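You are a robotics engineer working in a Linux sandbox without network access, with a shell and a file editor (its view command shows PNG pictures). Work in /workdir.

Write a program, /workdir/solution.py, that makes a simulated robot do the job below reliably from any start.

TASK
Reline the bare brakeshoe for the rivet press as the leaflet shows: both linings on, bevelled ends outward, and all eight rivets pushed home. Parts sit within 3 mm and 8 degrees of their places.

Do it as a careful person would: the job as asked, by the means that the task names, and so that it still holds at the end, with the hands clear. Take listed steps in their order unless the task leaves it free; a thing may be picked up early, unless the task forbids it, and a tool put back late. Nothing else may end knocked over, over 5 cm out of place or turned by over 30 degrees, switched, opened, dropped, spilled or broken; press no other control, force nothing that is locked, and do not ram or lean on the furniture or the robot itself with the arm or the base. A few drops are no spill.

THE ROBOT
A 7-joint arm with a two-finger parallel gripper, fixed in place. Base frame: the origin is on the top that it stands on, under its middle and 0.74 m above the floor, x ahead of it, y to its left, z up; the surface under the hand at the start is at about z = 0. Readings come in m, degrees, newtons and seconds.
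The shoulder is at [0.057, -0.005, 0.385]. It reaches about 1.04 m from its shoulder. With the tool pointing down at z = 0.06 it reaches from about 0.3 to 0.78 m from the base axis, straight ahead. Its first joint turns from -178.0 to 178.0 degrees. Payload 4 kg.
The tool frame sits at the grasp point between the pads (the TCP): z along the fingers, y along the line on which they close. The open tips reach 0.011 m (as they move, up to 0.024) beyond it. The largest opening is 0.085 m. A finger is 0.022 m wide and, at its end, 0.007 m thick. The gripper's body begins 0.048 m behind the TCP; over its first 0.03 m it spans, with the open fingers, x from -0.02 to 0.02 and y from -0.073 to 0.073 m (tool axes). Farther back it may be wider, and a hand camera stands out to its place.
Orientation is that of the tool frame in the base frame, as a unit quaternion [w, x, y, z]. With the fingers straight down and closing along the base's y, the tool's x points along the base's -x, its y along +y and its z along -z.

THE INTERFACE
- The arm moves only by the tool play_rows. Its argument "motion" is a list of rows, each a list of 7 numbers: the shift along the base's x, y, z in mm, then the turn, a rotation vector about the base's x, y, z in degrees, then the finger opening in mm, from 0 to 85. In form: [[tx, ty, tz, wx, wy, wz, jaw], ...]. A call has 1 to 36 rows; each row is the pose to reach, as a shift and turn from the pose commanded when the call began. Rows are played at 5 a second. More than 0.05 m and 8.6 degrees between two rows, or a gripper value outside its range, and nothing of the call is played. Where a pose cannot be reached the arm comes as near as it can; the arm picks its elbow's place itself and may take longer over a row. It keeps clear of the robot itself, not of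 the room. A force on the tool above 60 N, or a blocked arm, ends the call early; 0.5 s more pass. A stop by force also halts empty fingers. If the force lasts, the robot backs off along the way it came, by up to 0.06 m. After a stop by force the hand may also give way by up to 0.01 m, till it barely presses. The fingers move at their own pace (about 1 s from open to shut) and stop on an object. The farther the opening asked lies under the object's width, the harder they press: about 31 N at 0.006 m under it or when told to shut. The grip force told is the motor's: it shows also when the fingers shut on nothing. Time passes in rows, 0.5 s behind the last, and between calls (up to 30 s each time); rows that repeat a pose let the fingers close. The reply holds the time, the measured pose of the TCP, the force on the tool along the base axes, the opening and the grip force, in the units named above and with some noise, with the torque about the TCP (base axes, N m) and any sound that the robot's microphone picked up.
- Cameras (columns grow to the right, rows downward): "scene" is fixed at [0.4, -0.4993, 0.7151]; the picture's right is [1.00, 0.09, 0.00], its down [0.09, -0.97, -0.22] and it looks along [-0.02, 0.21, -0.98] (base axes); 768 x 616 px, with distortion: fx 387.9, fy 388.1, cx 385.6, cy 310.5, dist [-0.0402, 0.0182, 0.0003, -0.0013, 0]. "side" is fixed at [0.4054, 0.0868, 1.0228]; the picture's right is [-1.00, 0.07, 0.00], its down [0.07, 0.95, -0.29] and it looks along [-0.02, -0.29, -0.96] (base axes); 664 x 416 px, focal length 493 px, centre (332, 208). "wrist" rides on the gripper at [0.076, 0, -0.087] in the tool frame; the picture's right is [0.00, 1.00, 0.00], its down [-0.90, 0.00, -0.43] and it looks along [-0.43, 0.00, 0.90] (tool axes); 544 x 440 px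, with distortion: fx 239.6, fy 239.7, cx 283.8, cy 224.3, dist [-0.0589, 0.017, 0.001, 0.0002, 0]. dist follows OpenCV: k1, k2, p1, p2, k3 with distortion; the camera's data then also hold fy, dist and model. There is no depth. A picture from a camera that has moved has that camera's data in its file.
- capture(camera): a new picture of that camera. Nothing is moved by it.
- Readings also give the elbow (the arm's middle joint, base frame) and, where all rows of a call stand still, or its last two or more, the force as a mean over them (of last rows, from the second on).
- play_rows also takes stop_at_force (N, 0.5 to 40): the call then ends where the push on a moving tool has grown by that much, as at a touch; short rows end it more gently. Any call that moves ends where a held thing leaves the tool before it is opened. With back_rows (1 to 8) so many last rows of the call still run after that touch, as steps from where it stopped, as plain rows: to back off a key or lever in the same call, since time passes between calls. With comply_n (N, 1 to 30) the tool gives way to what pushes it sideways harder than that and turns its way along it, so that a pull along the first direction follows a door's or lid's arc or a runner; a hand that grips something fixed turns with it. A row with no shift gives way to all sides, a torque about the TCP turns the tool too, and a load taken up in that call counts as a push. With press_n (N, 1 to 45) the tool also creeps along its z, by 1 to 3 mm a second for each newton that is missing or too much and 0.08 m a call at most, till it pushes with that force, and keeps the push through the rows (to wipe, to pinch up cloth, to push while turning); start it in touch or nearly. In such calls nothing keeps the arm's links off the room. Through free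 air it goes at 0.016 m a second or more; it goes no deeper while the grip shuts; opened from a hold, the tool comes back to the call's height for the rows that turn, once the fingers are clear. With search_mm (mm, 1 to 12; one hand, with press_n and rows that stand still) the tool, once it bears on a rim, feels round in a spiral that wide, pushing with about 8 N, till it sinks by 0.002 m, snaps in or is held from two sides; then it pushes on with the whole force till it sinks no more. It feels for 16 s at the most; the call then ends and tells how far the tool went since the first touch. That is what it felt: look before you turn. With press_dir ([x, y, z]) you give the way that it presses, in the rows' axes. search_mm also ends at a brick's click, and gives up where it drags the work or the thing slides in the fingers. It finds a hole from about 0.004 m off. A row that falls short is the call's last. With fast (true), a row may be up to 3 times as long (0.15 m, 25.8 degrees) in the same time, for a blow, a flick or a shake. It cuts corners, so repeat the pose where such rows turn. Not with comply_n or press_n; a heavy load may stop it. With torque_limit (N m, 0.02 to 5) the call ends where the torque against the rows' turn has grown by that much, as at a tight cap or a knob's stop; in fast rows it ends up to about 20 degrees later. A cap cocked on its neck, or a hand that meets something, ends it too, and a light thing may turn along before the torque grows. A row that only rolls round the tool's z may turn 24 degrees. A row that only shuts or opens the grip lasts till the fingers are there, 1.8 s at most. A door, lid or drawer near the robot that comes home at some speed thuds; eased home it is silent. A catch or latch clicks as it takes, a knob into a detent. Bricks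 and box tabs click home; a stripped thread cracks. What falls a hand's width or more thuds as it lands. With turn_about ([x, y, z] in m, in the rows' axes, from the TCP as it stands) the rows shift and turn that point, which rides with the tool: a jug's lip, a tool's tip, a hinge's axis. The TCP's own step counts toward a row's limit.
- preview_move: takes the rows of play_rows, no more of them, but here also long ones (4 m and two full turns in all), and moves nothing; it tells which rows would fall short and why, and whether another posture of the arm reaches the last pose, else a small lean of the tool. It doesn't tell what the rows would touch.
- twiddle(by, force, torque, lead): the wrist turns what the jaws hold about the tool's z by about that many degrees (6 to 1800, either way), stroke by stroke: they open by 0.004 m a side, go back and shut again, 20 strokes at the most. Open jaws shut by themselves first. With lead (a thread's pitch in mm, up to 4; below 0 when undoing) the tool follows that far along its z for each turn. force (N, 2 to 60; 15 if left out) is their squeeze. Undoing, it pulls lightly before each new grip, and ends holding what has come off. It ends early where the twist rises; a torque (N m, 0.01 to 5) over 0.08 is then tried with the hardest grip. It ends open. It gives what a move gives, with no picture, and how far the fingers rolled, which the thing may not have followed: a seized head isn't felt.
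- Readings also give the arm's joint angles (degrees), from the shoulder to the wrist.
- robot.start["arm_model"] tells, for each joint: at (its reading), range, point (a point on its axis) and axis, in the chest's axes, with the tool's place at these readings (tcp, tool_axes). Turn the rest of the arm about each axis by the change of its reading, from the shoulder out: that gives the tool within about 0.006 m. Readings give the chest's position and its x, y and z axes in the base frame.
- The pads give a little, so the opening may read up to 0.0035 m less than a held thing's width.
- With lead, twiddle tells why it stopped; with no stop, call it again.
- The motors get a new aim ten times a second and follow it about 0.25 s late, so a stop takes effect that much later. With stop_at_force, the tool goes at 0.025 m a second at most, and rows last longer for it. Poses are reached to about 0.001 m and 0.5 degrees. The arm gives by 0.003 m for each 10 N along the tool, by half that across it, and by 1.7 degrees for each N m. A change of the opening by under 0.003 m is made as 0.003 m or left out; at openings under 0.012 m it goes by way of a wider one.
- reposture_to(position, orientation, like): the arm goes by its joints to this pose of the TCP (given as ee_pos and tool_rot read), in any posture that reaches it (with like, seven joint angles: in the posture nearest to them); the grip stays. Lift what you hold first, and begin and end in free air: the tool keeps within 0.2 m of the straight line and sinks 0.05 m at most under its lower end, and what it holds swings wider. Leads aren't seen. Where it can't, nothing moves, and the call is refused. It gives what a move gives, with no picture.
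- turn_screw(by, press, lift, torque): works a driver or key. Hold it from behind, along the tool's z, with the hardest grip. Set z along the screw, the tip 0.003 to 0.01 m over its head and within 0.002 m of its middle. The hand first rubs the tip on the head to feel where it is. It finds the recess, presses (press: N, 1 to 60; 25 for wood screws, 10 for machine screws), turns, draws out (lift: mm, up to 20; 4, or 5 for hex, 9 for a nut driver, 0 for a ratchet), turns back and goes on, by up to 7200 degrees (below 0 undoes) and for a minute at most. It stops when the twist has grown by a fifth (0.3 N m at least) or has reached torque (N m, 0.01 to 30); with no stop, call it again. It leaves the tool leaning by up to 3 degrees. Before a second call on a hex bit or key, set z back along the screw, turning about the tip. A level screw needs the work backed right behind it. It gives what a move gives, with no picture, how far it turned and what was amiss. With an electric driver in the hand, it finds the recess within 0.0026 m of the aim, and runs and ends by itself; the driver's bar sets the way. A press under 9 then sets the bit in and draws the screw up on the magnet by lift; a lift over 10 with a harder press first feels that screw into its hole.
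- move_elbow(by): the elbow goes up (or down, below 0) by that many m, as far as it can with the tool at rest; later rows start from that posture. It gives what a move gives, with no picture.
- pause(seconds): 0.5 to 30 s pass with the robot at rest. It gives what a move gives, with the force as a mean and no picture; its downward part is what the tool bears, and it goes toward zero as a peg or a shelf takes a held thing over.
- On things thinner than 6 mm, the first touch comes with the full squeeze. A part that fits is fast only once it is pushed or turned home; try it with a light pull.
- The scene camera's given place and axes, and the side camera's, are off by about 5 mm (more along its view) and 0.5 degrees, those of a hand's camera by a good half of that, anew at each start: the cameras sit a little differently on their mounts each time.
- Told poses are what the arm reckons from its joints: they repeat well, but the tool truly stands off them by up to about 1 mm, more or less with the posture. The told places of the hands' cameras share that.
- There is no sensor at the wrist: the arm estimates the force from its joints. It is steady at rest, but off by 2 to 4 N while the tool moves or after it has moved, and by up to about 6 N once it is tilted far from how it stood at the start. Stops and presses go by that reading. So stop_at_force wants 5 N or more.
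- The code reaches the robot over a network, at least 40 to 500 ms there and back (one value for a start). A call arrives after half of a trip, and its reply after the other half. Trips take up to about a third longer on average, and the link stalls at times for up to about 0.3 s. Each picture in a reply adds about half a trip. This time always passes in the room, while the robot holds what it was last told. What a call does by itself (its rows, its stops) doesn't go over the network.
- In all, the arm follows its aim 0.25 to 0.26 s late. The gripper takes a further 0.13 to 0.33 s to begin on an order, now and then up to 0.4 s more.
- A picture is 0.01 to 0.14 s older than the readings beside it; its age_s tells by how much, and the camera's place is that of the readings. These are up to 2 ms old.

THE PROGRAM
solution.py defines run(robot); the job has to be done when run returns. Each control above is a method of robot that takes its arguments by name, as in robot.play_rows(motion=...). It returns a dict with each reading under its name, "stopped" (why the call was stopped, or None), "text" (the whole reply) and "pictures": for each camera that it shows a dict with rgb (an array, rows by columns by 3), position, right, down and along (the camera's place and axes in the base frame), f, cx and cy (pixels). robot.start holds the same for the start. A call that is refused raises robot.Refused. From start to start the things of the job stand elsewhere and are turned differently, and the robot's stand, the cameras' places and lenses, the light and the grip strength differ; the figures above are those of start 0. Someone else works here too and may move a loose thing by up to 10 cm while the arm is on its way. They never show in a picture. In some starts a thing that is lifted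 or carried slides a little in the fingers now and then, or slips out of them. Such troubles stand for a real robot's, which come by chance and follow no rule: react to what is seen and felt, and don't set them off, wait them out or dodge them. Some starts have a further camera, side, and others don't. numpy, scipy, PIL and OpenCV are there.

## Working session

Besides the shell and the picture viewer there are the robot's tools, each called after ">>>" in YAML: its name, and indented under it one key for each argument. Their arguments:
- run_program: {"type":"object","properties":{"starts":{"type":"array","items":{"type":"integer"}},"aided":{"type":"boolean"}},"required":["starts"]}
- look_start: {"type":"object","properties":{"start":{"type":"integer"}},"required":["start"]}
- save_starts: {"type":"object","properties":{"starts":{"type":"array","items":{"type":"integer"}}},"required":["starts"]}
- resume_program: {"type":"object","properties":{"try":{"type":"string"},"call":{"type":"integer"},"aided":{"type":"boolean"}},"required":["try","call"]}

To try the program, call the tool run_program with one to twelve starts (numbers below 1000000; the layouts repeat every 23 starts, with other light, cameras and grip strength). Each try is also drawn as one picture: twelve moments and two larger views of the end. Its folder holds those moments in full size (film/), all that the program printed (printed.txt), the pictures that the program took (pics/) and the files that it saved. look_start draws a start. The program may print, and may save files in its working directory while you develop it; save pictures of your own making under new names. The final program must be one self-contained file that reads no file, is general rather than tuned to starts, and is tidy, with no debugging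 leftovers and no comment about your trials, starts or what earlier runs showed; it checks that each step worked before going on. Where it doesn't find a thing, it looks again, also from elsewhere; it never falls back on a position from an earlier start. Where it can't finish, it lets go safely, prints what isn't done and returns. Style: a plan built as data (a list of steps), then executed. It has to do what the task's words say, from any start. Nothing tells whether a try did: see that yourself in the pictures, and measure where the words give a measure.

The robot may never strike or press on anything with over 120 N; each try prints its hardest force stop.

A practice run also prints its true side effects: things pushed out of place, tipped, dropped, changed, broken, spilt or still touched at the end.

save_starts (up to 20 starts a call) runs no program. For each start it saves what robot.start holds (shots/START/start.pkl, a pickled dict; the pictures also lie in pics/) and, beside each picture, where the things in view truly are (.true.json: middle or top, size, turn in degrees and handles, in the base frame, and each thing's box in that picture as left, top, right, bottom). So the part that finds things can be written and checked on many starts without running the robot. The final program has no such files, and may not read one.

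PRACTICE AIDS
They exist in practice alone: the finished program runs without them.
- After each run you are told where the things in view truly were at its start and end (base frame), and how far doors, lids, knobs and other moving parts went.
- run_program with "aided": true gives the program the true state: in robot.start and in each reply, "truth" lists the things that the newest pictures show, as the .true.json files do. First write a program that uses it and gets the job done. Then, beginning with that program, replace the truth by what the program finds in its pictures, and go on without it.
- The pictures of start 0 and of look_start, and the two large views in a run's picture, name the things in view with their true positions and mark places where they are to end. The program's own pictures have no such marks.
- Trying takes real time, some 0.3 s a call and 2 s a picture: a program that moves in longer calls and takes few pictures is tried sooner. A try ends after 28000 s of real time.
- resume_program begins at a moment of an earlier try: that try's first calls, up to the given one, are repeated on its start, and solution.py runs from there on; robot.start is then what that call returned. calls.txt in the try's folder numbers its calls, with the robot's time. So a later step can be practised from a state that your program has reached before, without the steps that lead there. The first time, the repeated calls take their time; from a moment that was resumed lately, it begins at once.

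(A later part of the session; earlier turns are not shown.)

```bash
cd /workdir && cat src/30_shoe.py src/40_parts.py src/45_things.py
```

```text
# ---------------------------------------------------------------- finding the shoe

def pattern_mean(maps, points, yaw, cell):
    """For each cell, the mean over a turned pattern of points round it; there is a map for each height."""
    offsets = np.round(carry(turn(z=yaw), points)[:, :2] / cell).astype(int)
    return sum(np.roll(maps[z], -offset, (0, 1)) for offset, z in zip(offsets, points[:, 2])) / len(points)


def shoe_guesses(views, centre, span, cell):
    """Likely board poses, best first: a dark arch on a blue plate with wood all round."""
    rim = np.r_[cloud(np.linspace(-135, 135, 8), (-38, 38), (CRADLE_TOP,)), cloud((-141, 141), (-25, 0, 25), (CRADLE_TOP,))]
    around = np.r_[cloud(np.linspace(-140, 140, 6), (-62, 62), (BOARD_TOP,)), cloud((-168, 168), (-35, 0, 35), (BOARD_TOP,))]
    arch = np.round(carry(SHOE_AXIS, on_arc(SHOE_RADIUS, *cloud((-36, -22, -7, 7, 22, 36), (-19, 19)).T)))
    steps = np.arange(-span, span + 1, cell)
    floor = grid(centre[0] + steps, centre[1] + steps, (0,))[:, :, 0]
    yaws = np.arange(0, 180, 3)
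    scores = np.zeros((len(yaws),) + floor.shape[:2], np.float32)
    for view in views:
        blueness, lightness = view.blueness(), view.lightness()
        wood = ramp(-blueness, 0.03, 0.13)
        dark = ramp(np.average(lightness, weights=wood + 1e-6) - lightness, 0, 0.4) * ramp(-blueness, -0.15, -0.05)
        patterns = []
        for layer, points in ((ramp(blueness, 0.05, 0.18), rim), (wood, around), (dark, arch)):
            patterns.append(({z: np.prod(view.read(layer, floor + z * UP), 0) for z in set(points[:, 2])}, points))
        for score, yaw in zip(scores, yaws):
            blue_rim, wood_around, dark_arch = (pattern_mean(maps, points, yaw, cell) for maps, points in patterns)
            score += blue_rim * wood_around ** 3 * dark_arch
    guesses = []
    for cell_index in peaks(scores.max(0), round(150 / cell), 0.05)[:3]:
        board = shift(*floor[cell_index]) @ turn(z=yaws[scores.argmax(0)[cell_index]])
        guesses.append(board if at(inv(board))[1] < 0 else board @ turn(z=180))
    return guesses


def calibrate(views, board, mount):
    """Fits the board's pose and the wrist camera's seat on the hand to the bare shoe and the finger pads."""
    slack = [20, 20, 2, 0.15, 0.15, 5] + [3, 3, 5, 0.4, 0.4, 0.4]
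    pads = [posed(view.tool, pad_model(view.gap)) for view in views]
    change = np.zeros(12)
    for view in views:
        view.seat(mount)

    def models(trial):
        shoe = posed(nudge(board, trial[:6]), SHOE_EDGES)
        return [np.vstack([shoe, pad]) if reach < 4 else shoe for pad in pads]

    def misses(trial):
        return np.concatenate([match.misses(view, model[:, :3], view.tool @ nudge(mount, trial[6:]))
                               for view, model, match in zip(views, models(trial), matches)])

    for reach in (12, 10, 8, 6, 4, 3, 3, 2, 1.5, 1.5):
        matches = [match_edges(view, model, reach) for view, model in zip(views, models(change))]
        change = settle(misses, change, slack, reach / 4)
        for view in views:
            view.seat(nudge(mount, change[6:]))
    support = (abs(misses(change)) < 1).sum() / max(1, sum(match.expected for match in matches))
    return nudge(board, change[:6]), nudge(mount, change[6:]), support


def board_tint(views, board):
    """The colour of the board behind the shoe."""
    wood = carry(board, cloud(np.arange(-200, 200, 8), np.arange(70, 170, 8), (BOARD_TOP,)))
    return np.median(np.vstack([tints[seen] for tints, seen in (view.read(view.tints(), wood) for view in views)]), 0)


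# ---------------------------------------------------------------- finding linings

def lining_guesses(view):
    """Level poses for each four dark spots that are spaced like a lining's bores."""
    pits = cv2.morphologyEx(cv2.GaussianBlur(view.lightness(), (0, 0), 1), cv2.MORPH_BLACKHAT, disc(25))
    spots = peaks(cv2.GaussianBlur(pits, (0, 0), 3) * view.open, 13, 0.3)[:60]
    if len(spots) < 4:
        return
    places = view.ground(np.array(spots, float)[:, ::-1], 25)
    pairs = [((a + b) / 2, b - a) for a, b in itertools.combinations(places, 2) if 22 < norm(b - a) < 48]
    for (near, first), (far, second) in itertools.combinations(pairs, 2):
        second = second * np.sign(first @ second)
        along, across = far - near, (first + second) / 2
        if norm(first - second) < 9 and 1.8 < norm(along) / (norm(across) + 1e-6) < 2.7 and abs(angle_between(along, across) - 90) < 14:
            scale = norm(at(BORES[0]) - at(BORES[3])) / norm(along)
            middle = at(view.camera) + ((near + far) / 2 - at(view.camera)) * scale
            yield shift(*(middle + 8 * UP)) @ turn(z=bearing(along))


def fit_lining(views, guess):
    """The better of the two ways round that a lining may lie: its pose, its support and its lead over the other."""
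    fits = [fit_edges(views, LINING_EDGES, guess @ turn(z=spin), (5, 5, 5, 5, 5, 5)) for spin in (0, 180)]
    (_, worse), (pose, support) = sorted(fits, key=lambda fit: fit[1])
    return pose, support, support - worse


def find_linings(views):
    """The poses of the linings that lie face up in these pictures."""
    found = []
    for view in views:
        for guess in lining_guesses(view):
            if any(norm(at(guess) - at(pose)) < 40 for pose in found):
                continue
            fits = [fit_edges([view], LINING_EDGES, guess @ turn(*tilt), (8, 8, 12, 10, 10, 6), (8, 6, 4, 3, 2))
                    for tilt in cloud((-12, 0, 12), (-12, 0, 12))]
            fits = sorted(fits, key=lambda fit: -fit[1])[:3]
            pose, support, lead = max((fit_lining(views, pose) for pose, _ in fits), key=lambda fit: fit[1])
            if support > 0.55:
                found.append(pose)
    return found


# ---------------------------------------------------------------- finding rivets

def cylinder(radius, low, high, count=24):
    rim = circle_edge(radius, count)[:, :3]
    return np.r_[rim + low * UP, rim + high * UP]


RIVET_HULLS = cylinder(HEAD_RADIUS, -HEAD_HALF, HEAD_HALF), cylinder(SHANK_RADIUS, -SHANK_END, -HEAD_HALF)
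RIVET_MIDDLE = -8 * UP


def standing(place):
    return shift(*place) @ shift(z=SHANK_END)


def head_down(place):
    return shift(*place) @ shift(z=HEAD_HALF) @ turn(y=180)


def lying(place, yaw):
    """A rivet on its side, with its head towards this bearing."""
    return shift(*place) @ turn(z=yaw) @ shift(-RIVET_MIDDLE[2], 0, HEAD_RADIUS + 0.2) @ turn(y=81)


def inside_rivet(view, pose, pixels):
    """How far each pixel lies inside the outline of a rivet at this pose."""
    head, end = view.project(carry(pose, [(0, 0, 0), (0, 0, -SHANK_END)]))
    angles = bearing(end - head) + np.arange(0, 360, 15)
    normals = np.array([cos(angles), sin(angles)])
    spread = normals.T @ pixels.T
    return np.maximum(*(((view.project(carry(pose, hull)) @ normals).max(0)[:, None] - spread).min(0) for hull in RIVET_HULLS))


class Brass:
    """Where a picture shows brass: yellower than the board, or a small white glint."""

    def __init__(self, view, board_tint):
        yellow, red, bright = cv2.split(view.tints() - board_tint)
        white = ramp(bright, 0, 0.1) * ramp(-red, 0.02, 0.06) * ramp(yellow, -0.45, -0.35)
        glint = specks(white * ramp(prominence(bright, 31), 0.06, 0.16), 45)
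        self.view = view
        self.share = np.minimum(ramp(yellow, 0.1, 0.3) + glint, 1)

    def patch(self, pose, radius=19):
        """The pixels round a rivet, with their shares of brass."""
        middle = carry(pose, RIVET_MIDDLE)
        half = int(min(radius * self.view.focus[0] / max(carry(inv(self.view.camera), middle)[2], 60), 50))
        offsets = cloud(range(-half, half + 1), range(-half, half + 1))
        pixels = np.round(self.view.project(middle)) + offsets[norm(offsets) <= half]
        pixels = pixels[sample(self.view.open, pixels) > 0.99]
        return self.view, pixels, sample(self.share, pixels)


def rivet_score(patches, pose):
    """How much brass a rivet at this pose explains, and its support: 1 if brass fills its outline and ends there."""
    depth = np.concatenate([inside_rivet(view, pose, pixels) for view, pixels, _ in patches])
    share = np.concatenate([share for _, _, share in patches])
    cover, halo = ramp(depth, -1, 1), (depth > -4.5) & (depth < -2)
    gain = cover @ (2 * share - cover)
    return gain, gain / max(cover @ cover, 60) - 2 * share[halo].sum() / max(halo.sum(), 1)


def fit_rivet(maps, guess, slack):
    """Fits a rivet's outline to the brass. Gives the pose, the brass explained and the support."""
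    patches = [brass.patch(guess) for brass in maps]
    change = np.zeros(6)

    def misses(trial):
        return np.concatenate([ramp(inside_rivet(view, nudge(guess, trial), pixels), -softness, softness) - share
                               for view, pixels, share in patches])

    for softness in (3, 3, 2, 2, 1.5, 1, 1, 1):
        change = settle(misses, change, slack, 2)
    return nudge(guess, change), *rivet_score(patches, nudge(guess, change))


def brass_spots(maps, board, centre, span):
    """Places on the bench over which the pictures agree on brass, best first."""
    steps = np.arange(-span, span + 1, 2.0)
    floor = grid(centre[0] + steps, centre[1] + steps, (0,))[:, :, 0]
    floor[..., 2] = floor_height(floor)
    floor = carry(board, floor)
    views, layers = [brass.view for brass in maps], [np.log(brass.share + 0.05) for brass in maps]
    score = 0
    for height in (3, 7, 12, 17, 22):
        agreed, count = vote(views, layers, floor + height * UP)
        score = np.maximum(score, ndimage.gaussian_filter(np.exp(agreed) * (count > 1), 1.5))
    return [floor[cell] for cell in peaks(score, 7, 0.25)[:24]]


def rivet_at(maps, place):
    """The best of the ways that a rivet may rest at a place, as fit_rivet gives it."""
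    patches = [brass.patch(standing(place), 25) for brass in maps]
    on_side = [lying(place, yaw) @ shift(z=slide) for yaw in range(0, 360, 20) for slide in (-6, 0)]
    on_side = sorted(on_side, key=lambda pose: -rivet_score(patches, pose)[0])
    reverse = next(pose for pose in on_side if axis(pose) @ axis(on_side[0]) < 0)
    fits = [fit_rivet(maps, pose, (4, 4, 2, 1, 1, 0)) for pose in (standing(place), head_down(place))]
    fits += [fit_rivet(maps, pose, (2, 4, 4, 15, 3, 0)) for pose in (on_side[0], reverse)]
    return max(fits, key=lambda fit: fit[1])


def find_rivets(maps, board, centre, span):
    """The poses of the loose rivets round a place of the board's frame, the surest first."""
    fits = [rivet_at(maps, place) for place in brass_spots(maps, board, centre, span)]
    found = []
    for pose, _, support in sorted(fits, key=lambda fit: -fit[1]):
        if support > 0.35 and all(norm(carry(pose, RIVET_MIDDLE) - carry(other, RIVET_MIDDLE)) > 11 for other in found):
            found.append(pose)
    return found


# ---------------------------------------------------------------- finding what stands in the way

def on_leaflet(across, up):
    return carry(turn(x=-LEAFLET_LEAN), cloud(across, (0,), up))


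def leaflet_points(views, board, board_tint):
    """The leaflet, found by its white margin; no points if the pictures don't show it."""
    cell, half = 3, LEAFLET_HALF
    tints = [view.tints() - board_tint for view in views]
    whites = [ramp(-tint[..., 0], 0.08, 0.15) * ramp(tint[..., 2], -0.05, 0.15) for tint in tints]
    margin, beside = (np.round(np.r_[on_leaflet(np.linspace(10 - half, half - 10, 12), (inset,)),
                                     on_leaflet((inset - half, half - inset), (15, 35, 55, 75, 95))]) for inset in (4, -5))
    floor = grid(np.arange(-540, 541, cell), np.arange(60, 480, cell), (0,))[:, :, 0]
    maps = {z: vote(views, whites, carry(board, floor + z * UP))[0] for z in {*margin[:, 2], *beside[:, 2]}}
    yaws = np.arange(-24, 25, 1.0)
    scores = np.array([pattern_mean(maps, margin, yaw, cell) - pattern_mean(maps, beside, yaw, cell) for yaw in yaws])
    best = np.unravel_index(scores.argmax(), scores.shape)
    pose = board @ shift(*floor[best[1:]]) @ turn(z=yaws[best[0]])
    sheet = np.r_[on_leaflet(np.linspace(-half, half, 54), np.arange(0, 60, 8)),
                  on_leaflet(np.linspace(-half, half, 22), np.linspace(70, LEAFLET_LENGTH, 13))]
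    return carry(pose, sheet) if scores[best] > 0.25 else np.empty((0, 3))


def cloth_points(views, board):
    """The outside of the heap that looks blue from everywhere, apart from the cradle."""
    floor = grid(np.arange(-640, 641, 6), np.arange(-200, 280, 6), (0,))[:, :, 0]
    layers = [ramp(view.blueness(), 0.05, 0.15) for view in views]
    heap = (abs(floor[..., 0]) > CRADLE_X + 40) | (abs(floor[..., 1]) > CRADLE_Y + 40)
    points = []
    for height in range(6, 135, 8):
        blue, count = vote(views, layers, carry(board, floor[heap] + height * UP))
        heap[heap] = (blue > 0.85) & (count > 1)
        heap = ndimage.binary_fill_holes(heap)
        inner = ndimage.binary_erosion(heap)
        points.append(floor[heap & ~inner] + height * UP)
        heap = inner
    return carry(board, np.vstack(points + [floor[heap] + height * UP]))
```

```bash
cd /workdir && cat src/50_arm.py src/60_bench.py
```

```text
# ---------------------------------------------------------------- the arm

def wrist_of(tool):
    """The wrist's centre, from the shoulder."""
    return at(tool) - HAND_LENGTH * axis(tool) - SHOULDER


def attitude(tool):
    """The tool's lean from straight down (a rotation vector) and the bearing of its camera side."""
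    lean = swing(-UP, axis(tool))
    return lean, bearing((turn(*-lean) @ tool)[:3, 0])


def tool_pose(place, lean, heading):
    return shift(*place) @ turn(*lean) @ turn(z=heading) @ POINT_DOWN


def plain_posture(tool):
    """Roughly the joint angles that reach a pose with the elbow up."""
    wrist = wrist_of(tool)
    span = np.clip(norm(wrist), NEAREST, FARTHEST)
    rise = np.degrees(np.arccos((UPPER_ARM ** 2 + span ** 2 - FOREARM ** 2) / (2 * UPPER_ARM * span)))
    elbow = np.degrees(np.arccos((span ** 2 - UPPER_ARM ** 2 - FOREARM ** 2) / (2 * UPPER_ARM * FOREARM)))
    shoulder = angle_between(UP, wrist) - rise
    pointing = axis(turn(y=-shoulder - elbow) @ turn(z=-bearing(wrist)) @ tool)
    bend = np.copysign(angle_between(UP, pointing), pointing[0])
    return [bearing(wrist), shoulder, 0, elbow, 0, bend, wrap(attitude(tool)[1] - bearing(wrist))]


def winding(tool):
    """The bearing of the camera side, counted so that the wrist is wound least."""
    outward = bearing(wrist_of(tool))
    return outward + wrap(attitude(tool)[1] - outward)


def strain(tool):
    """How awkward a pose is for the arm: 0 if easy, infinite if out of reach."""
    span = norm(wrist_of(tool))
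    if not NEAREST <= span <= FARTHEST:
        return np.inf
    bend, spin = np.abs(plain_posture(tool)[5:])
    if bend > 112 or spin > 160:
        return np.inf
    return 2 * (ramp(-span, -NEAREST - 25, -NEAREST) + ramp(span, FARTHEST - 30, FARTHEST)
                + ramp(bend, 95, 112) + ramp(spin, 115, 160))


def within_reach(tool):
    """The pose, drawn level towards or away from the shoulder as far as the arm needs."""
    wrist = wrist_of(tool)
    span = np.clip(norm(wrist), NEAREST, FARTHEST)
    level = np.sqrt(max(span ** 2 - wrist[2] ** 2, 0))
    return shift(*(unit(wrist[:2]) * level - wrist[:2])) @ tool


def aloft(tool):
    """An upright pose high over this one."""
    return within_reach(tool_pose((*at(tool)[:2], 300), (0, 0, 0), attitude(tool)[1]))


def straight(start, goal, step=40.0):
    """Poses along the direct way from start to goal."""
    way, rotation = at(goal) - at(start), turn_of(goal @ inv(start))
    count = int(max(1, np.ceil(norm(way) / step), np.ceil(norm(rotation) / 8)))
    return [shift(*(at(start) + way * k)) @ turn(*rotation * k) @ shift(*-at(start)) @ start
            for k in np.arange(1, count + 1) / count]


class Arm:
    """The robot's controls in terms of poses."""

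    def __init__(self, robot):
        self.robot = robot
        self.note(robot.start)
        self.jaw = min(self.gap, WIDE_OPEN)
        self.told_mount = inv(self.tool) @ told_camera(robot.start["pictures"]["wrist"])
        self.mount = self.told_mount

    def note(self, reading):
        w, x, y, z = reading["tool_rot"]
        self.tool = shift(*np.array(reading["ee_pos"]) * 1000)
        self.tool[:3, :3] = Rotation.from_quat([x, y, z, w]).as_matrix()
        self.gap = reading["finger_gap"] * 1000
        self.force = np.array(reading["force"])
        self.joints = reading["joint angles"]
        self.stopped = reading["stopped"]

    def view(self, name, picture):
        if name != "wrist":
            return View(picture)
        return View(picture, told_camera(picture) @ inv(self.told_mount), self.gap, self.mount)

    def look(self, name="wrist"):
        return self.view(name, self.robot.capture(camera=name)["pictures"][name])

    def rows(self, poses):
        return [[*map(float, at(pose) - at(self.tool)), *map(float, turn_of(pose @ inv(self.tool))), float(self.jaw)]
                for pose in poses]

    def follow(self, poses, **options):
        """Plays poses that lie close together. Tells whether they all were played."""
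        while poses:
            rows = list(itertools.takewhile(lambda row: norm(row[3:6]) < 170, self.rows(poses[:36])))
            self.note(self.robot.play_rows(motion=rows, **options))
            if self.stopped or norm(at(self.tool) - at(poses[len(rows) - 1])) > 8:
                return False
            poses = poses[len(rows):]
            if poses:
                poses = straight(self.tool, poses[0]) + poses[1:]
        return True

    def move(self, goal, step=40.0, **options):
        return self.follow(straight(self.tool, goal, step), **options)

    def trim(self, goal, tolerance=0.4):
        """Takes up what the arm has left of the way to a pose."""
        for _ in range(3):
            if norm(at(self.tool) - at(goal)) > tolerance or norm(turn_of(goal @ inv(self.tool))) > 0.4:
                self.move(goal, 10)

    def touch(self, goal, ease):
        """Goes towards a pose till something is met, then eases off by this much. Tells whether it met something."""
        back = unit(at(self.tool) - at(goal))
        self.move(goal, 1.5, stop_at_force=6)
        met, contact = bool(self.stopped), at(self.tool).copy()
        for _ in range(6):
            if (at(self.tool) - contact) @ back < ease:
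                self.move(shift(*back * 0.8) @ self.tool)
        return met

    def grip(self, opening):
        self.jaw = opening
        self.follow([self.tool] * 2)

    def can_follow(self, poses):
        stride = len(poses) // 30 + 1
        reply = self.robot.preview_move(motion=self.rows(poses[::-1][::stride][::-1]))
        return "would fall short" not in reply["text"]

    def heading(self):
        """The bearing of the camera side, counted on as far as the wrist is wound."""
        outward = bearing(wrist_of(self.tool))
        wound = self.joints[6] + self.joints[4] * cos(self.joints[5])
        return outward + wound + wrap(attitude(self.tool)[1] - outward - wound)

    def route(self, goal, level):
        """Poses up to a height, across and down to a goal, with the camera turning round the outside."""
        first = np.r_[at(self.tool)[:2], max(level, at(self.tool)[2]), attitude(self.tool)[0], self.heading()]
        last = np.r_[at(goal)[:2], max(level, at(goal)[2]), attitude(goal)[0], winding(goal)]
        count = int(max(norm((last - first)[:3]) / 38, norm((last - first)[3:]) / 7.5)) + 2
        corners = straight(self.tool, tool_pose(first[:3], first[3:6], first[6]))
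        corners += [tool_pose(s[:3], s[3:6], s[6]) for s in np.linspace(first, last, count)[1:]]
        corners += straight(corners[-1], goal)
        poses = [self.tool]
        for corner in corners:
            poses += straight(poses[-1], within_reach(corner), 45)
        return poses[1:]

    def unwind(self, goal):
        """Goes to a pose in free air by the joints, into the plain posture."""
        x, y, z, w = Rotation.from_matrix(goal[:3, :3]).as_quat()
        self.note(self.robot.reposture_to(position=(at(goal) / 1000).tolist(), orientation=[float(v) for v in (w, x, y, z)],
                                          like=[float(angle) for angle in plain_posture(goal)]))


# ---------------------------------------------------------------- the loose parts

@dataclass
class Grip:
    """How a part sits in the hand. A rough grip only serves to move it to where it can be taken well."""
    pose: np.ndarray
    width: float
    drawback: float
    rough: bool = False

    @property
    def opening(self):
        return self.width + 11

    def tool(self, part_pose):
        return part_pose @ inv(self.pose)


def between_pads(width, lean, across, depth):
    """A pose in the tool's frame: leaning about the closing line, off the pads' middle, this far over their lower corner."""
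    behind = (depth - (PAD_HALF - abs(across)) * sin(abs(lean))) / cos(lean)
    return shift(across, 0, tip_reach(width) - behind) @ turn(y=180 + lean)


def spun(pose):
    return [pose @ turn(z=spin) for spin in range(0, 360, 12)]


class Lining:
    name, width = "lining", 2 * HALF_WIDTH
    body = np.array([at(along_lining(*place)) for place in
                     cloud(np.linspace(-LINING_ARC, LINING_ARC, 17), np.linspace(-HALF_WIDTH, HALF_WIDTH, 8))])

    def __init__(self, pose):
        self.pose = pose

    def alike(self):
        return [self.pose]

    def grips(self):
        """Across its width. In a good grip the pads end short of its inner face, so that they miss the shoe."""
        for lean, spin in itertools.product(range(-36, 37, 6), (0, 180)):
            for along in (0, -5, 5, -10, 10):
                pose = between_pads(self.width, lean, 0.18 * lean, 7.5) @ turn(z=spin) @ inv(along_lining(along))
                yield Grip(pose, self.width, abs(lean) / 15 + abs(along) / 6)
            for roll in (-10, 10):
                pose = between_pads(self.width, lean, 0.1 * lean, 13) @ turn(x=roll) @ turn(z=spin)
                yield Grip(pose, self.width, abs(lean) / 15 + 2, rough=True)

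    def stops(self, spots):
        """Where it may be put down for a new grip."""
        return [Lining(spot @ shift(z=LINING_RISE) @ turn(z=yaw)) for spot in spots for yaw in (0, 180)]


class Rivet:
    name, width, length = "rivet", 2 * HEAD_RADIUS, HEAD_HALF + SHANK_END
    body = np.vstack(RIVET_HULLS)[::3]

    def __init__(self, pose):
        self.tilt = angle_between(axis(pose), UP)
        self.stands = self.tilt < 45
        self.pose = pose if self.stands else shift(*at(pose)) @ turn(z=bearing(axis(pose))) @ turn(y=self.tilt)

    def alike(self):
        return spun(self.pose) if self.stands else [self.pose]

    def grips(self):
        """Across its head; one that lies in a narrow place may also be taken from end to end."""
        if self.stands:
            for lean in range(0, 41, 8):
                yield Grip(between_pads(self.width, lean, min(0.3 * lean, 6), 5.5 + lean / 30), self.width, lean / 15)
            return
        for lean, spin in itertools.product((-45, -38, -30, -15, 0, 15, 30), (0, 180)):
            pose = between_pads(self.width, lean, 7 * np.sign(lean), HEAD_RADIUS - 0.5)
            yield Grip(turn(z=spin) @ pose @ turn(y=self.tilt), self.width, spin / 90, rough=True)
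            pose = between_pads(self.length, lean, 8 * np.sign(lean), HEAD_RADIUS - 0.5) @ turn(z=90) @ shift(x=10)
            yield Grip(turn(z=spin) @ pose @ turn(y=self.tilt), self.length, 3 + abs(lean) / 15, rough=True)

    def stops(self, spots):
        """Where it may be put down for a new grip: on its end if possible, else on its side."""
        return ([Rivet(standing(at(spot))) for spot in spots]
                + [Rivet(lying(at(spot), bearing(spot[:3, 0]) + yaw)) for spot in spots for yaw in (0, 180)])


def protrusion(grip):
    """How far a held rivet's end stands out beyond the finger tips."""
    corners = cloud((-PAD_HALF, PAD_HALF), (-grip.width / 2, grip.width / 2), (tip_reach(grip.width),))
    return SHANK_END + carry(inv(grip.pose), corners)[:, 2].min()


# ---------------------------------------------------------------- keeping clear

def hand_boxes(gap):
    """The hand as boxes in the tool's frame: low corner, high corner, the margin wanted round it."""
    tip, half = tip_reach(gap), gap / 2
    links = max(half + 31, 56)
    boxes = [(-20, -links, -62, 20, links, tip - 37, 4),
             (-20, -70, -100, 20, 70, -62, 5),
             (-42, -42, -200, 42, 42, -80, 10),
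             (-70, -70, -400, 70, 70, -200, 20),
             (40, -22, -130, 103, 22, -76, 8),
             (-68, -25, -135, -35, 25, -85, 8),
             (0, -48, -178, 80, 48, -135, 10)]
    for thickness, low, high, margin in ((7.5, tip - 15, tip, 0), (14, tip - 38, tip - 15, 1)):
        boxes += [(-PAD_HALF, y, low, PAD_HALF, y + thickness, high, margin) for y in (half, -half - thickness)]
    return np.array(boxes)


def pedestal_points():
    """The plate that the robot stands on, its first link and the camera mast."""
    plate = cloud(np.linspace(-115, 115, 13), np.linspace(-115, 220, 19), (100,))
    posts = [cylinder(radius, z, z + 30, 12) + (x, y, 0)
             for x, y, radius in ((SHOULDER[0], 0, 55), (-50, 160, 45)) for z in range(110, 440, 60)]
    return np.vstack([plate] + posts)


def fixture_points():
    """The lined shoe, the rivet holders and the board's rim, in the board's frame."""
    shoe = carry(SHOE_AXIS, on_arc(LINING_RADIUS, *cloud(np.linspace(-54, 54, 45), np.linspace(-22, 22, 5)).T))
    holders = [ring + circle_edge(RING_RADIUS, 12)[:, :3] for ring in RINGS]
    rim = [cloud(np.arange(-BOARD_X, BOARD_X, 5), BOARD_Y, (BOARD_TOP,)), cloud((-BOARD_X, BOARD_X), np.arange(*BOARD_Y, 5), (BOARD_TOP,))]
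    return np.vstack([shoe] + holders + rim)


def floor_height(points):
    """The height of the table, board or cradle plate under points of the board's frame."""
    x, y = abs(points[..., 0]), points[..., 1]
    on_board = (x < BOARD_X) & (y > BOARD_Y[0]) & (y < BOARD_Y[1])
    return np.where((x < CRADLE_X) & (abs(y) < CRADLE_Y), CRADLE_TOP, BOARD_TOP * on_board)


def lifted(tool, height):
    """The pose raised as steeply as it can be without moving along the closing line."""
    closing = tool[:3, 1]
    return shift(*unit(UP - closing * closing[2]) * height) @ tool


CUBE = cloud((0, 1), (0, 1), (0, 1))


@dataclass
class Move:
    """How to take a part, and where to put it down if it needs a new grip on its way."""
    cost: float
    part: object
    grip: Grip
    tool: np.ndarray
    stop: object = None


class Space:
    """The room that the hand has among the things on the bench, and the choice of poses in it."""

    def __init__(self, board, things):
        self.board = board
        self.things = np.vstack([np.empty((0, 3))] + things)
        self.points = np.vstack([pedestal_points(), carry(board, fixture_points()), self.things])

    def room(self, tool, boxes):
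        """The room that each box has beyond its margin."""
        local = carry(inv(tool), self.points)
        local = local[(abs(local[:, :2]) < 140).all(1)].T
        low, high = boxes[:, :3], boxes[:, 3:6]
        beyond = np.maximum(low[..., None] - local, local - high[..., None])
        room = (np.sqrt((np.maximum(beyond, 0) ** 2).sum(1)) + np.minimum(beyond.max(1), 0)).min(1, initial=50)
        corners = carry(inv(self.board) @ tool, low[:, None] + (high - low)[:, None] * CUBE)
        return np.minimum(room, (corners[..., 2] - floor_height(corners)).min(1) + FLOOR_DOUBT) - boxes[:, 6]

    def easiest(self, choices, gap):
        """The cost and the value of the best choice. Each is a drawback, the poses that it needs and a value."""
        boxes, best = hand_boxes(gap), (np.inf, None)
        costs = [drawback + max(map(strain, tools)) + angle_between(axis(tools[0]), -UP) / 40 for drawback, tools, _ in choices]
        for cost, (_, tools, value) in sorted(zip(costs, choices), key=lambda pair: pair[0]):
            if cost >= best[0]:
                break
            room = np.min([self.room(tool, boxes) for tool in tools], 0)
            cost += 2 * (ramp(-room, -12, 0) ** 2).sum()
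            if room.min() > 0 and cost < best[0]:
                best = cost, value
        return best

    def picks(self, part):
        """For each grip that the part can be taken with, the easiest way to do so."""
        moves = []
        for grip in part.grips():
            choices = [(grip.drawback, (tool, lifted(tool, STANDOFF)), tool) for tool in map(grip.tool, part.alike())]
            cost, tool = self.easiest(choices, grip.opening)
            if tool is not None:
                moves.append(Move(cost, part, grip, tool))
        return moves

    def placing(self, grip, targets):
        """The cost of bringing a held part to the easiest of these poses, and that pose."""
        return self.easiest([(0, (tool, lifted(tool, STANDOFF)), tool @ grip.pose) for tool in map(grip.tool, targets)], grip.opening)

    def free_spots(self, part):
        """Empty places on the board between the shoe and the leaflet."""
        spots = [self.board @ shift(x, 112, BOARD_TOP) for x in (0, -70, 70, -140, 140)]
        size = norm(part.body).max() + 20
        return [spot for spot in spots if norm((self.things - at(spot))[:, :2]).min(initial=size) >= min(size, 75)]

    def plan(self, part, goal, stops):
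        """The first move on a part's way, with at most so many stops. The goal gives the end poses that suit a grip."""
        picks = self.picks(part)

        def cheapest(targets):
            moves = [replace(pick, cost=pick.cost + self.placing(pick.grip, targets(pick.grip))[0]) for pick in picks]
            return min((move for move in moves if move.cost < np.inf), key=lambda move: move.cost, default=None)

        direct = cheapest(goal)
        if direct or not stops:
            return direct
        for stop in part.stops(self.free_spots(part)):
            first = cheapest(lambda grip: stop.alike())
            onward = first and self.plan(stop, goal, stops - 1)
            if onward:
                return replace(first, cost=first.cost + onward.cost + 5, stop=stop)
        return None

    def viewpoint(self, arm, target, distance, side, slant, heading=None):
        """A pose from which the wrist camera sees a point, as nearly as may be from this bearing and slant."""
        wished = turn(z=side) @ turn(y=slant)
        for stray in (0, 12, 25, 40):
            choices = []
            for way, spin, pitch in itertools.product(range(0, 360, 60 if stray else 360), range(0, 360, 20), (0, 10, 20)):
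                back = axis(wished @ turn(z=way) @ turn(y=stray))
                tool = turn(z=spin) @ POINT_DOWN
                tool = turn(*swing(axis(tool @ arm.mount @ turn(x=pitch)), -back)) @ tool
                tool = shift(*(target + back * distance - at(tool @ arm.mount))) @ tool
                twist = (winding(tool) - arm.heading()) / 120 if heading is None else wrap(spin - heading) / 20
                choices.append((abs(twist) + abs(pitch - 10) / 40, (tool, shift(z=-15) @ tool), tool))
            tool = self.easiest(choices, WIDE_OPEN)[1]
            if tool is not None:
                return tool
        return None
```

```bash
cd /workdir && cat src/70_job.py; cat dev/build.sh dev/trace.py dev/rec.py dev/ld.py
```

```text
# ---------------------------------------------------------------- the job

LEFT, RIGHT = -1, 1

# A sight is a point of the board's frame, the camera's distance, bearing and slant from it, and maybe the hand's heading.
SHOE_SIGHTS = [((-40, 0, 80), 200, 180, 20, 180), ((0, 0, 80), 190, 90, 20, 90),
               ((30, 0, 80), 200, 45, 15, 30), ((0, 0, 80), 200, -90, 5, 90)]


def end_sights(side):
    return [((280 * side, -50, 20), 240, 90 + 30 * side, 15), ((295 * side, 100, 20), 230, 90, 10),
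            ((295 * side, 100, 20), 230, 90 + 90 * side, 30), ((295 * side, 100, 20), 230, -90 - 30 * side, 25)]


class Job:
    def __init__(self, robot):
        self.arm = Arm(robot)
        self.overview = [self.arm.view(*item) for item in robot.start["pictures"].items()]
        self.board = self.tint = None
        self.clutter, self.loose = [], []
        self.laid = {}
        self.held = self.grip = None

    # Getting about

    def space(self, without=None):
        return Space(self.board, self.clutter + [carry(part.pose, part.body) for part in self.loose if part is not without])

    def free_path(self, goal):
        space, boxes = self.space(), hand_boxes(max(self.arm.gap, self.arm.jaw))
        if self.held:
            load = carry(self.grip.pose, self.held.body)
            boxes = np.vstack([boxes, np.r_[load.min(0), load.max(0), 9]])
        wanted = np.minimum(np.minimum(space.room(self.arm.tool, boxes), space.room(goal, boxes)) - 3, 15)
        for level in range(110, 351, 30):
            path = self.arm.route(goal, level)
            if all((space.room(tool, boxes) >= wanted).all() for tool in path):
                break
        return path

    def travel(self, goal):
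        path = self.free_path(goal)
        if not self.arm.can_follow(path):
            self.arm.follow(self.free_path(aloft(self.arm.tool)))
            self.arm.unwind(aloft(goal))
            path = self.free_path(goal)
        if not self.arm.follow(path):
            raise Setback(f"the arm did not get there ({self.arm.stopped})")

    def see(self, point, distance, side, slant, heading=None):
        """A picture from this sight in a list, which is empty if the camera can't be brought there."""
        yaw = bearing(self.board[:3, 0])
        tool = self.space().viewpoint(self.arm, carry(self.board, point), distance, yaw + side, slant,
                                      None if heading is None else yaw + heading)
        if tool is None:
            return []
        self.arm.jaw = WIDE_OPEN
        self.travel(tool)
        return [self.arm.look()]

    def see_all(self, sights):
        return [view for sight in sights for view in self.see(*sight)]

    # Finding things

    def find_shoe(self):
        for self.board in shoe_guesses(self.overview, (300, 0), 750, 8):
            self.clutter = [carry(self.board @ shift(y=BOARD_Y[1]), on_leaflet(np.arange(-360, 361, 20), np.arange(0, 320, 20)))]
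            views = self.see((0, 0, 60), 300, 90, 3)
            for guess in shoe_guesses(views, at(self.board), 270, 3)[:1]:
                self.board = fit_edges(views, SHOE_EDGES, guess, (20, 20, 4, 0.5, 0.5, 5))[0]
                views += self.see_all(SHOE_SIGHTS)
                board, mount, support = calibrate(views, self.board, self.arm.told_mount)
                if support > 0.6:
                    self.board, self.arm.mount, self.tint = board, mount, board_tint(views, board)
                    self.clutter = [leaflet_points(views, board, self.tint), cloth_points(views + self.overview, board)]
                    self.views = views
                    return
        raise Setback("the shoe is nowhere to be seen")

    def survey(self, side):
        views = self.see_all(end_sights(side))
        rivets = find_rivets([Brass(view, self.tint) for view in views], self.board, (300 * side, 60), 200)
        parts = [Lining(pose) for pose in find_linings(views) if at(pose)[2] < 60] + [Rivet(pose) for pose in rivets]
        self.loose = [part for part in self.loose if self.side_of(part) != side] + [part for part in parts if self.side_of(part) == side]
        self.views += views
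        self.clutter = [leaflet_points(self.views, self.board, self.tint), cloth_points(self.views, self.board)]

    def side_of(self, part):
        return np.sign(carry(inv(self.board), at(part.pose))[0])

    # Handling

    def choose(self, kind, side, goal):
        parts = [part for part in self.loose if isinstance(part, kind)]
        for group in ([part for part in parts if self.side_of(part) == side], parts):
            moves = list(filter(None, (self.space(part).plan(part, goal, 2) for part in group)))
            if moves:
                return min(moves, key=lambda move: move.cost)
        raise Setback(f"no {kind.name} is within reach")

    def pick_up(self, move):
        arm, part, grip = self.arm, move.part, move.grip
        arm.jaw = grip.opening
        self.travel(lifted(move.tool, STANDOFF))
        view = arm.look()
        if isinstance(part, Lining):
            pose, support = fit_edges([view], LINING_EDGES, move.tool @ grip.pose, (4, 4, 2, 2, 2, 3))
        else:
            slack = (4, 4, 0.05, 0, 0, 0) if part.stands else (0.1, 4, 4, 10, 0.1, 0)
            pose, _, support = fit_rivet([Brass(view, self.tint)], move.tool @ grip.pose, slack)
        if support < 0.4:
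            raise Setback(f"the {part.name} is not where it was")
        tool = grip.tool(pose)
        arm.trim(lifted(tool, 14), 0.6)
        if isinstance(part, Rivet) and not part.stands:
            arm.touch(lifted(tool, -4), 0.4)
        else:
            arm.move(tool, 5, stop_at_force=9)
            if not arm.stopped:
                arm.trim(tool)
        if norm(at(arm.tool) - at(tool)) > 3:
            arm.move(lifted(arm.tool, STANDOFF), 10)
            raise Setback(f"the fingers met something beside the {part.name}")
        inside = inv(arm.tool) @ pose
        arm.grip(max(grip.width - 12, 0))
        self.loose.remove(part)
        self.held, self.grip = part, replace(grip, pose=shift(at(inside)[0], at(grip.pose)[1], at(inside)[2]) @ shift(*-at(grip.pose)) @ grip.pose)
        arm.move(lifted(arm.tool, STANDOFF), 10)
        if abs(arm.gap - grip.width) > 3:
            raise Setback(f"the {part.name} is not in the fingers")

    def inspect_load(self):
        """Looks at how the held part sits in the fingers. Gives the picture."""
        view = self.arm.look()
        guess = self.arm.tool @ self.grip.pose
        if isinstance(self.held, Lining):
            pose, support = fit_edges([view], LINING_EDGES, guess, (5, 1, 3, 2, 8, 1), (8, 6, 4, 3, 2, 1.5))
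        else:
            pose, _, support = fit_rivet([Brass(view, self.tint)], guess, (3, 1, 0.1, 1, 5, 0))
        if support < 0.2:
            raise Setback(f"the {self.held.name} has shifted in the fingers")
        self.grip.pose = inv(self.arm.tool) @ pose
        return view

    def bring(self, goal, height):
        """Carries the held part to this height over the easiest of its goal's poses. Gives that pose and a picture."""
        for _ in range(3):
            target = self.space().placing(self.grip, goal(self.grip))[1]
            if target is None:
                break
            hover = target @ shift(z=height)
            if norm(at(self.arm.tool) - at(self.grip.tool(hover))) > 15 or norm(turn_of(inv(self.arm.tool) @ self.grip.tool(hover))) > 25:
                self.travel(self.grip.tool(hover))
            self.arm.trim(self.grip.tool(hover), 1.5)
            view = self.inspect_load()
            if norm(turn_of(inv(hover) @ self.arm.tool @ self.grip.pose)) < 6:
                return target, view
        raise Setback(f"the {self.held.name} can't be placed as it is held")

    def let_go(self, direction=UP):
        self.arm.grip(self.grip.opening)
        self.held = self.grip = None
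        self.arm.move(shift(*direction * STANDOFF) @ self.arm.tool, 10)

    def put_down(self, stop):
        """Puts the held part on the board, and looks at how it has come to rest."""
        if isinstance(stop, Rivet) and not stop.stands:
            target = stop.pose
            self.travel(lifted(self.grip.tool(target), STANDOFF))
        else:
            target = self.bring(lambda grip: stop.alike(), STANDOFF)[0]
        self.arm.trim(shift(z=5) @ self.grip.tool(target))
        self.arm.touch(shift(z=-5) @ self.grip.tool(target), 0.2)
        self.let_go()
        spot = carry(inv(self.board), at(stop.pose))
        views = self.see_all([(spot, 190, side, 25) for side in (30, 150)])
        if isinstance(stop, Lining):
            self.loose += [Lining(pose) for pose in find_linings(views) if norm(at(pose) - at(stop.pose)) < 40]
        else:
            self.loose += [Rivet(pose) for pose in find_rivets([Brass(view, self.tint) for view in views], self.board, spot, 70)]

    def fetch(self, kind, side, goal):
        """Gets a part into the hand with a grip that suits the goal."""
        for _ in range(6):
            move = self.choose(kind, side, goal)
            self.pick_up(move)
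            if move.stop is None:
                return
            self.put_down(move.stop)
        raise Setback(f"no good grip on a {kind.name} was found")

    # The steps

    def shoe_in(self, views, linings):
        """The board's pose by what these pictures show of the shoe beside the linings."""
        shown = [view.open for view in views]
        for view in views:
            view.open = view.open.copy()
            for pose in linings:
                view.blank(view.open, carry(pose, np.r_[Lining.body * (1.03, 1.08, 1), Lining.body * (1, 1.08, 1) - 10 * UP]))
        board, support = fit_edges(views, SHOE_EDGES, self.board, (3, 3, 1, 0.2, 0.2, 0.5), (4, 3, 2, 1.5))
        for view, view.open in zip(views, shown):
            pass
        return board, support

    def lay_lining(self, side):
        arm = self.arm

        def goal(grip):
            return [] if grip.rough else [self.board @ lining_seat(side)]

        self.fetch(Lining, side, goal)
        view = self.bring(goal, 12)[1]
        board, support = self.shoe_in([view], [arm.tool @ self.grip.pose, *self.laid.values()])
        seat = board @ lining_seat(side)
        arm.trim(self.grip.tool(seat @ shift(z=3)), 0.25)
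        arm.touch(self.grip.tool(seat @ shift(z=-5)), 0.2)
        self.let_go(axis(seat))
        views = self.see_all([(at(lining_seat(side)) * (0.6, 1, 1), 190, way, 22) for way in (90, -90)])
        self.laid[side] = fit_lining(views, seat)[0]
        self.shoe_in(views, self.laid.values())

    def set_rivet(self, side, number):
        arm = self.arm

        def goal(grip):
            return spun(self.laid[side] @ BORES[number] @ shift(z=SHANK_END - 10)) * int(protrusion(grip) > 10.5 and not grip.rough)

        self.fetch(Rivet, side, goal)
        target, view = self.bring(goal, 24)
        lining, support = fit_edges([view], LINING_EDGES, self.laid[side], (3, 3, 1.5, 0.5, 0.5, 1), (5, 4, 3, 2, 1.5))
        mouth = lining @ inv(self.laid[side]) @ target @ shift(z=10) @ self.bias(side, number)
        arm.trim(self.grip.tool(mouth @ shift(z=2)), 0.3)
        deep = self.grip.tool(mouth @ shift(z=1.5 - protrusion(self.grip)))
        arm.move(deep, 3, stop_at_force=7)
        arm.look()
        self.let_go(axis(mouth))
        arm.look()

    def bias(self, side, number):
        return np.eye(4)


def run(robot):
    job = Job(robot)
    job.find_shoe()
    for side in (RIGHT, LEFT):
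        job.survey(side)
    for side in (LEFT, RIGHT):
        job.lay_lining(side)
        for number in range(4):
            try:
                job.set_rivet(side, number)
            except Setback as e:
                print("SETBACK", e)
                if job.held: job.let_go()
                job.survey(side)
    job.see_all(SHOE_SIGHTS[1:3])
cd /workdir; cat src/*.py "$@" dev/trace.py dev/rec.py > solution.py; python -m py_compile solution.py; rm -rf __pycache__
# ---- development tracing
def _d(a,b):
    m=inv(a)@b; return '%s %s'%(at(m),turn_of(m))
import sys as _sys
def _wrap(name,show,callers=None):
    owner,attr=(globals()[name.split('.')[0]],name.split('.')[1]) if '.' in name else (None,name)
    f=getattr(owner,attr) if owner else globals()[attr]
    def g(*a,**k):
        who=_sys._getframe(1).f_code.co_name; r=f(*a,**k)
        if callers is None or who not in callers: print(who+'>'+attr,show(r,*a,**k))
        return r
    setattr(owner,attr,g) if owner else globals().__setitem__(attr,g)
def _mk(kind,r,g): REC.mark(kind,pose=r[0],guess=g); return ''
_wrap('fit_edges',lambda r,v,m,g,*a:_mk('lin' if m is LINING_EDGES else 'shoe',r,g)+'%s sup %.2f'%(_d(g,r[0]),r[1]),('find_linings','fit_lining','<listcomp>','<genexpr>'))
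_wrap('fit_rivet',lambda r,m,g,*a:_mk('riv',r,g)+'%s gain %.0f sup %.2f'%(_d(g,r[0]),r[1],r[2]),('rivet_at','<listcomp>','<genexpr>'))
_wrap('fit_lining',lambda r,v,g:_mk('lin',r,g)+'%s sup %.2f lead %.2f'%(_d(g,r[0]),r[1],r[2]),('find_linings','<genexpr>'))
_wrap('calibrate',lambda r,v,b,m:(REC.mark('cal',board=r[0],mount=r[1]),at(r[0]),_d(m,r[1]),'%.2f'%r[2])[1:])
_wrap('Job.choose',lambda m,s,*a:'%s at %s tilt %.0f cost %.1f lam %.0f w%d stop %s j %s'%(m.part.name,carry(inv(s.board),at(m.part.pose)),angle_between(axis(m.part.pose),UP),m.cost,np.degrees(np.arctan2(-m.grip.pose[0,2],-m.grip.pose[2,2])),m.grip.width,m.stop and (carry(inv(s.board),at(m.stop.pose)),getattr(m.stop,'stands','')),np.round(plain_posture(m.tool))))
_wrap('Job.survey',lambda r,s,*a:' '.join('%s%s'%(p.name[0],carry(inv(s.board),at(p.pose)).round().astype(int)) for p in s.loose))
_wrap('Arm.touch',lambda r,s,g,*a:'%s left %.1f'%(r,norm(at(s.tool)-at(g))))
_wrap('Arm.move',lambda r,s,g,*a,**k:'%s off %s F %s'%(r,_d(g,s.tool),s.force),('trim','touch','let_go'))
_wrap('Arm.grip',lambda r,s,o:'%.0f gap %.1f'%(o,s.gap))
_wrap('Arm.unwind',lambda r,s,g:np.round(s.joints))

# ---- development recorder
import pickle as _pickle, traceback as _tb
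np.set_printoptions(precision=1, suppress=True, linewidth=170)
class Recorder:
    def __init__(s, robot):
        s._r=robot; s.Refused=robot.Refused; s.start=robot.start; s.log=[('start',{},s._slim(robot.start))]; s.truth=robot.start.get('truth')
    def _slim(s,r):
        r=dict(r); r['pictures']={k:{**{a:b for a,b in v.items() if a!='rgb'},'png':cv2.imencode('.png',v['rgb'])[1]} for k,v in r.get('pictures',{}).items()}; return r
    def mark(s,tag,**kw): s.log.append(('mark',{'tag':tag,**kw},{}))
    def __getattr__(s,name):
        f=getattr(s._r,name)
        def call(**kw):
            r=f(**kw); s.log.append((name,kw,s._slim(r))); s.truth=r.get('truth') or s.truth
            if r.get('stopped') and 'as was asked' not in r['stopped'] or 'short' in r['text'] or 'sound' in r['text']: print('  !!',name,r.get('t'),str(r['stopped'])[:120],[l[:200] for l in r['text'].split('\n') if 'short' in l or 'sound' in l])
            return r
        return call
_run=run
_print=print; _lines=[]
def print(*a,**k): _lines.append('[%d] '%(sum(l[0]!='mark' for l in REC.log)-1)+' '.join(map(str,a))) if 'REC' in globals() else _print(*a,**k)
def run(robot):
    global REC
    REC=Recorder(robot)
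    try: _run(REC)
    except Exception: print(_tb.format_exc()); _print('CRASH',_tb.format_exc()[-300:])
    finally: open('notes.txt','w').write('\n'.join(_lines)+'\n'); _pickle.dump(REC.log,open('log.pkl','wb'))
import sys,glob,pickle,time
exec(''.join(open(f).read() for f in sorted(glob.glob('/workdir/src/*.py'))))
from PIL import Image
np.set_printoptions(precision=2, suppress=True, linewidth=170)
def unpic(p): return {**p,'rgb':cv2.imdecode(p['png'],1)}
class Log:
    def __init__(s,d):
        s.name=d.rstrip('/').split('/')[-1]; s.log=pickle.load(open(d+'/log.pkl','rb')); st=s.log[0][2]; st['pictures']={k:unpic(v) for k,v in st['pictures'].items()}
        class R: start=st
        s.arm=A=Arm(R); s.truth=st.get('truth'); s.views=[]; tag=''; n=0; truth=s.truth; s.marks=[]
        for name,kw,r in s.log:
            if name=='mark' and kw['tag']=='cal': s.board=kw['board']; A.mount=kw['mount']
        for name,kw,r in s.log[1:]:
            if name=='mark': tag=kw['tag']; s.marks.append((n,kw)); continue
            n+=1; truth=r.get('truth') or truth
            if 'ee_pos' in r: A.note(r)
            if name=='capture':
                v=A.view(kw['camera'],unpic(r['pictures'][kw['camera']])); v.tag=tag; v.n=n; v.truth=truth; s.views.append(v); tag=''
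        s.end=truth
        if s.name[:3] in('006','007'):
            s.board,A.mount,s.sup=calibrate(s.tagged('shoe')+s.tagged('jaw')[:2],s.board,A.told_mount)
            for v in s.views: v.seat(A.mount)
    def tagged(s,t): return [v for v in s.views if v.tag.startswith(t)]
    def at(s,n): return min(s.views,key=lambda v:abs(v.n-n))
    def things(s,n): return [t for t in s.truth if n in t['name']]
SURV=sorted(glob.glob('/workdir/runs/00[67]_*'))
def pack(ims,out,W=1900):
    x=y=h=0;pos=[]
    for im in ims:
        if x+im.shape[1]>W: x=0;y+=h;h=0
        pos.append((x,y));x+=im.shape[1];h=max(h,im.shape[0])
    M=Image.new('RGB',(max(p[0]+im.shape[1] for p,im in zip(pos,ims)),y+h))
    for p,im in zip(pos,ims): M.paste(Image.fromarray(np.clip(im,0,255).astype(np.uint8)),p)
    M.save(out)
def crop(v,P,h,scale,layer=None,pts=()):
    u=np.round(v.project(np.array(P,float))); im=v.rgb if layer is None else np.dstack([layer]*3).astype(np.float32)
    im=cv2.resize(cv2.getRectSubPix(im,(2*h+1,2*h+1),(float(u[0]),float(u[1]))),None,fx=scale,fy=scale,interpolation=cv2.INTER_CUBIC)
    im=np.ascontiguousarray(np.clip(im,0,255).astype(np.uint8))
    for Q,col in zip(pts,((0,255,0),(255,0,0),(0,100,255))):
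        for a in v.project(Q): cv2.circle(im,tuple((((a-u+h+.5)*scale-.5)*16).astype(int).tolist()),10,col,-1,cv2.LINE_AA,4)
    return im
def yellow(L):
    ys=[]
    for v in L.tagged('shoe'):
        y,ok=v.read(v.tints(),carry(L.board,cloud(np.r_[-200:200:8],np.r_[70:170:8],(12,)))); ys+=list(y[ok])
    return np.median(ys,0)
def C(t): return np.array(t['centre'])*1000
def outline(v,pose,h,scale,layer=None,pts=()):
    P=carry(pose,RIVET_MIDDLE); im=crop(v,P,h,scale,layer,pts); u=np.round(v.project(P)); n=im.shape[0]
    px=(cloud(range(n),range(n))[:,::-1]+.5)/scale-.5-h+u; d=inside_rivet(v,pose,px).reshape(n,n)
    im[(abs(d)<.5/scale)&(np.add.outer(range(n),range(n))%4<2)]=(0,255,255); return im
def marks(L,k,n): return [m for i,m in L.marks if i==n and m['tag']==k]
def calls(L,a,b,text=False):
    cs=[c for c in L.log if c[0]!='mark']
    for n in range(a,b+1):
        name,kw,r=cs[n]
        if 'ee_pos' in r: print(n,name,len(kw.get('motion',[])),np.round(kw.get('motion',[[0]])[-1],1),np.array(r['ee_pos'])*1000,r['force'],r['finger_gap'],r['t'],r['stopped'] if text else bool(r['stopped']))
```

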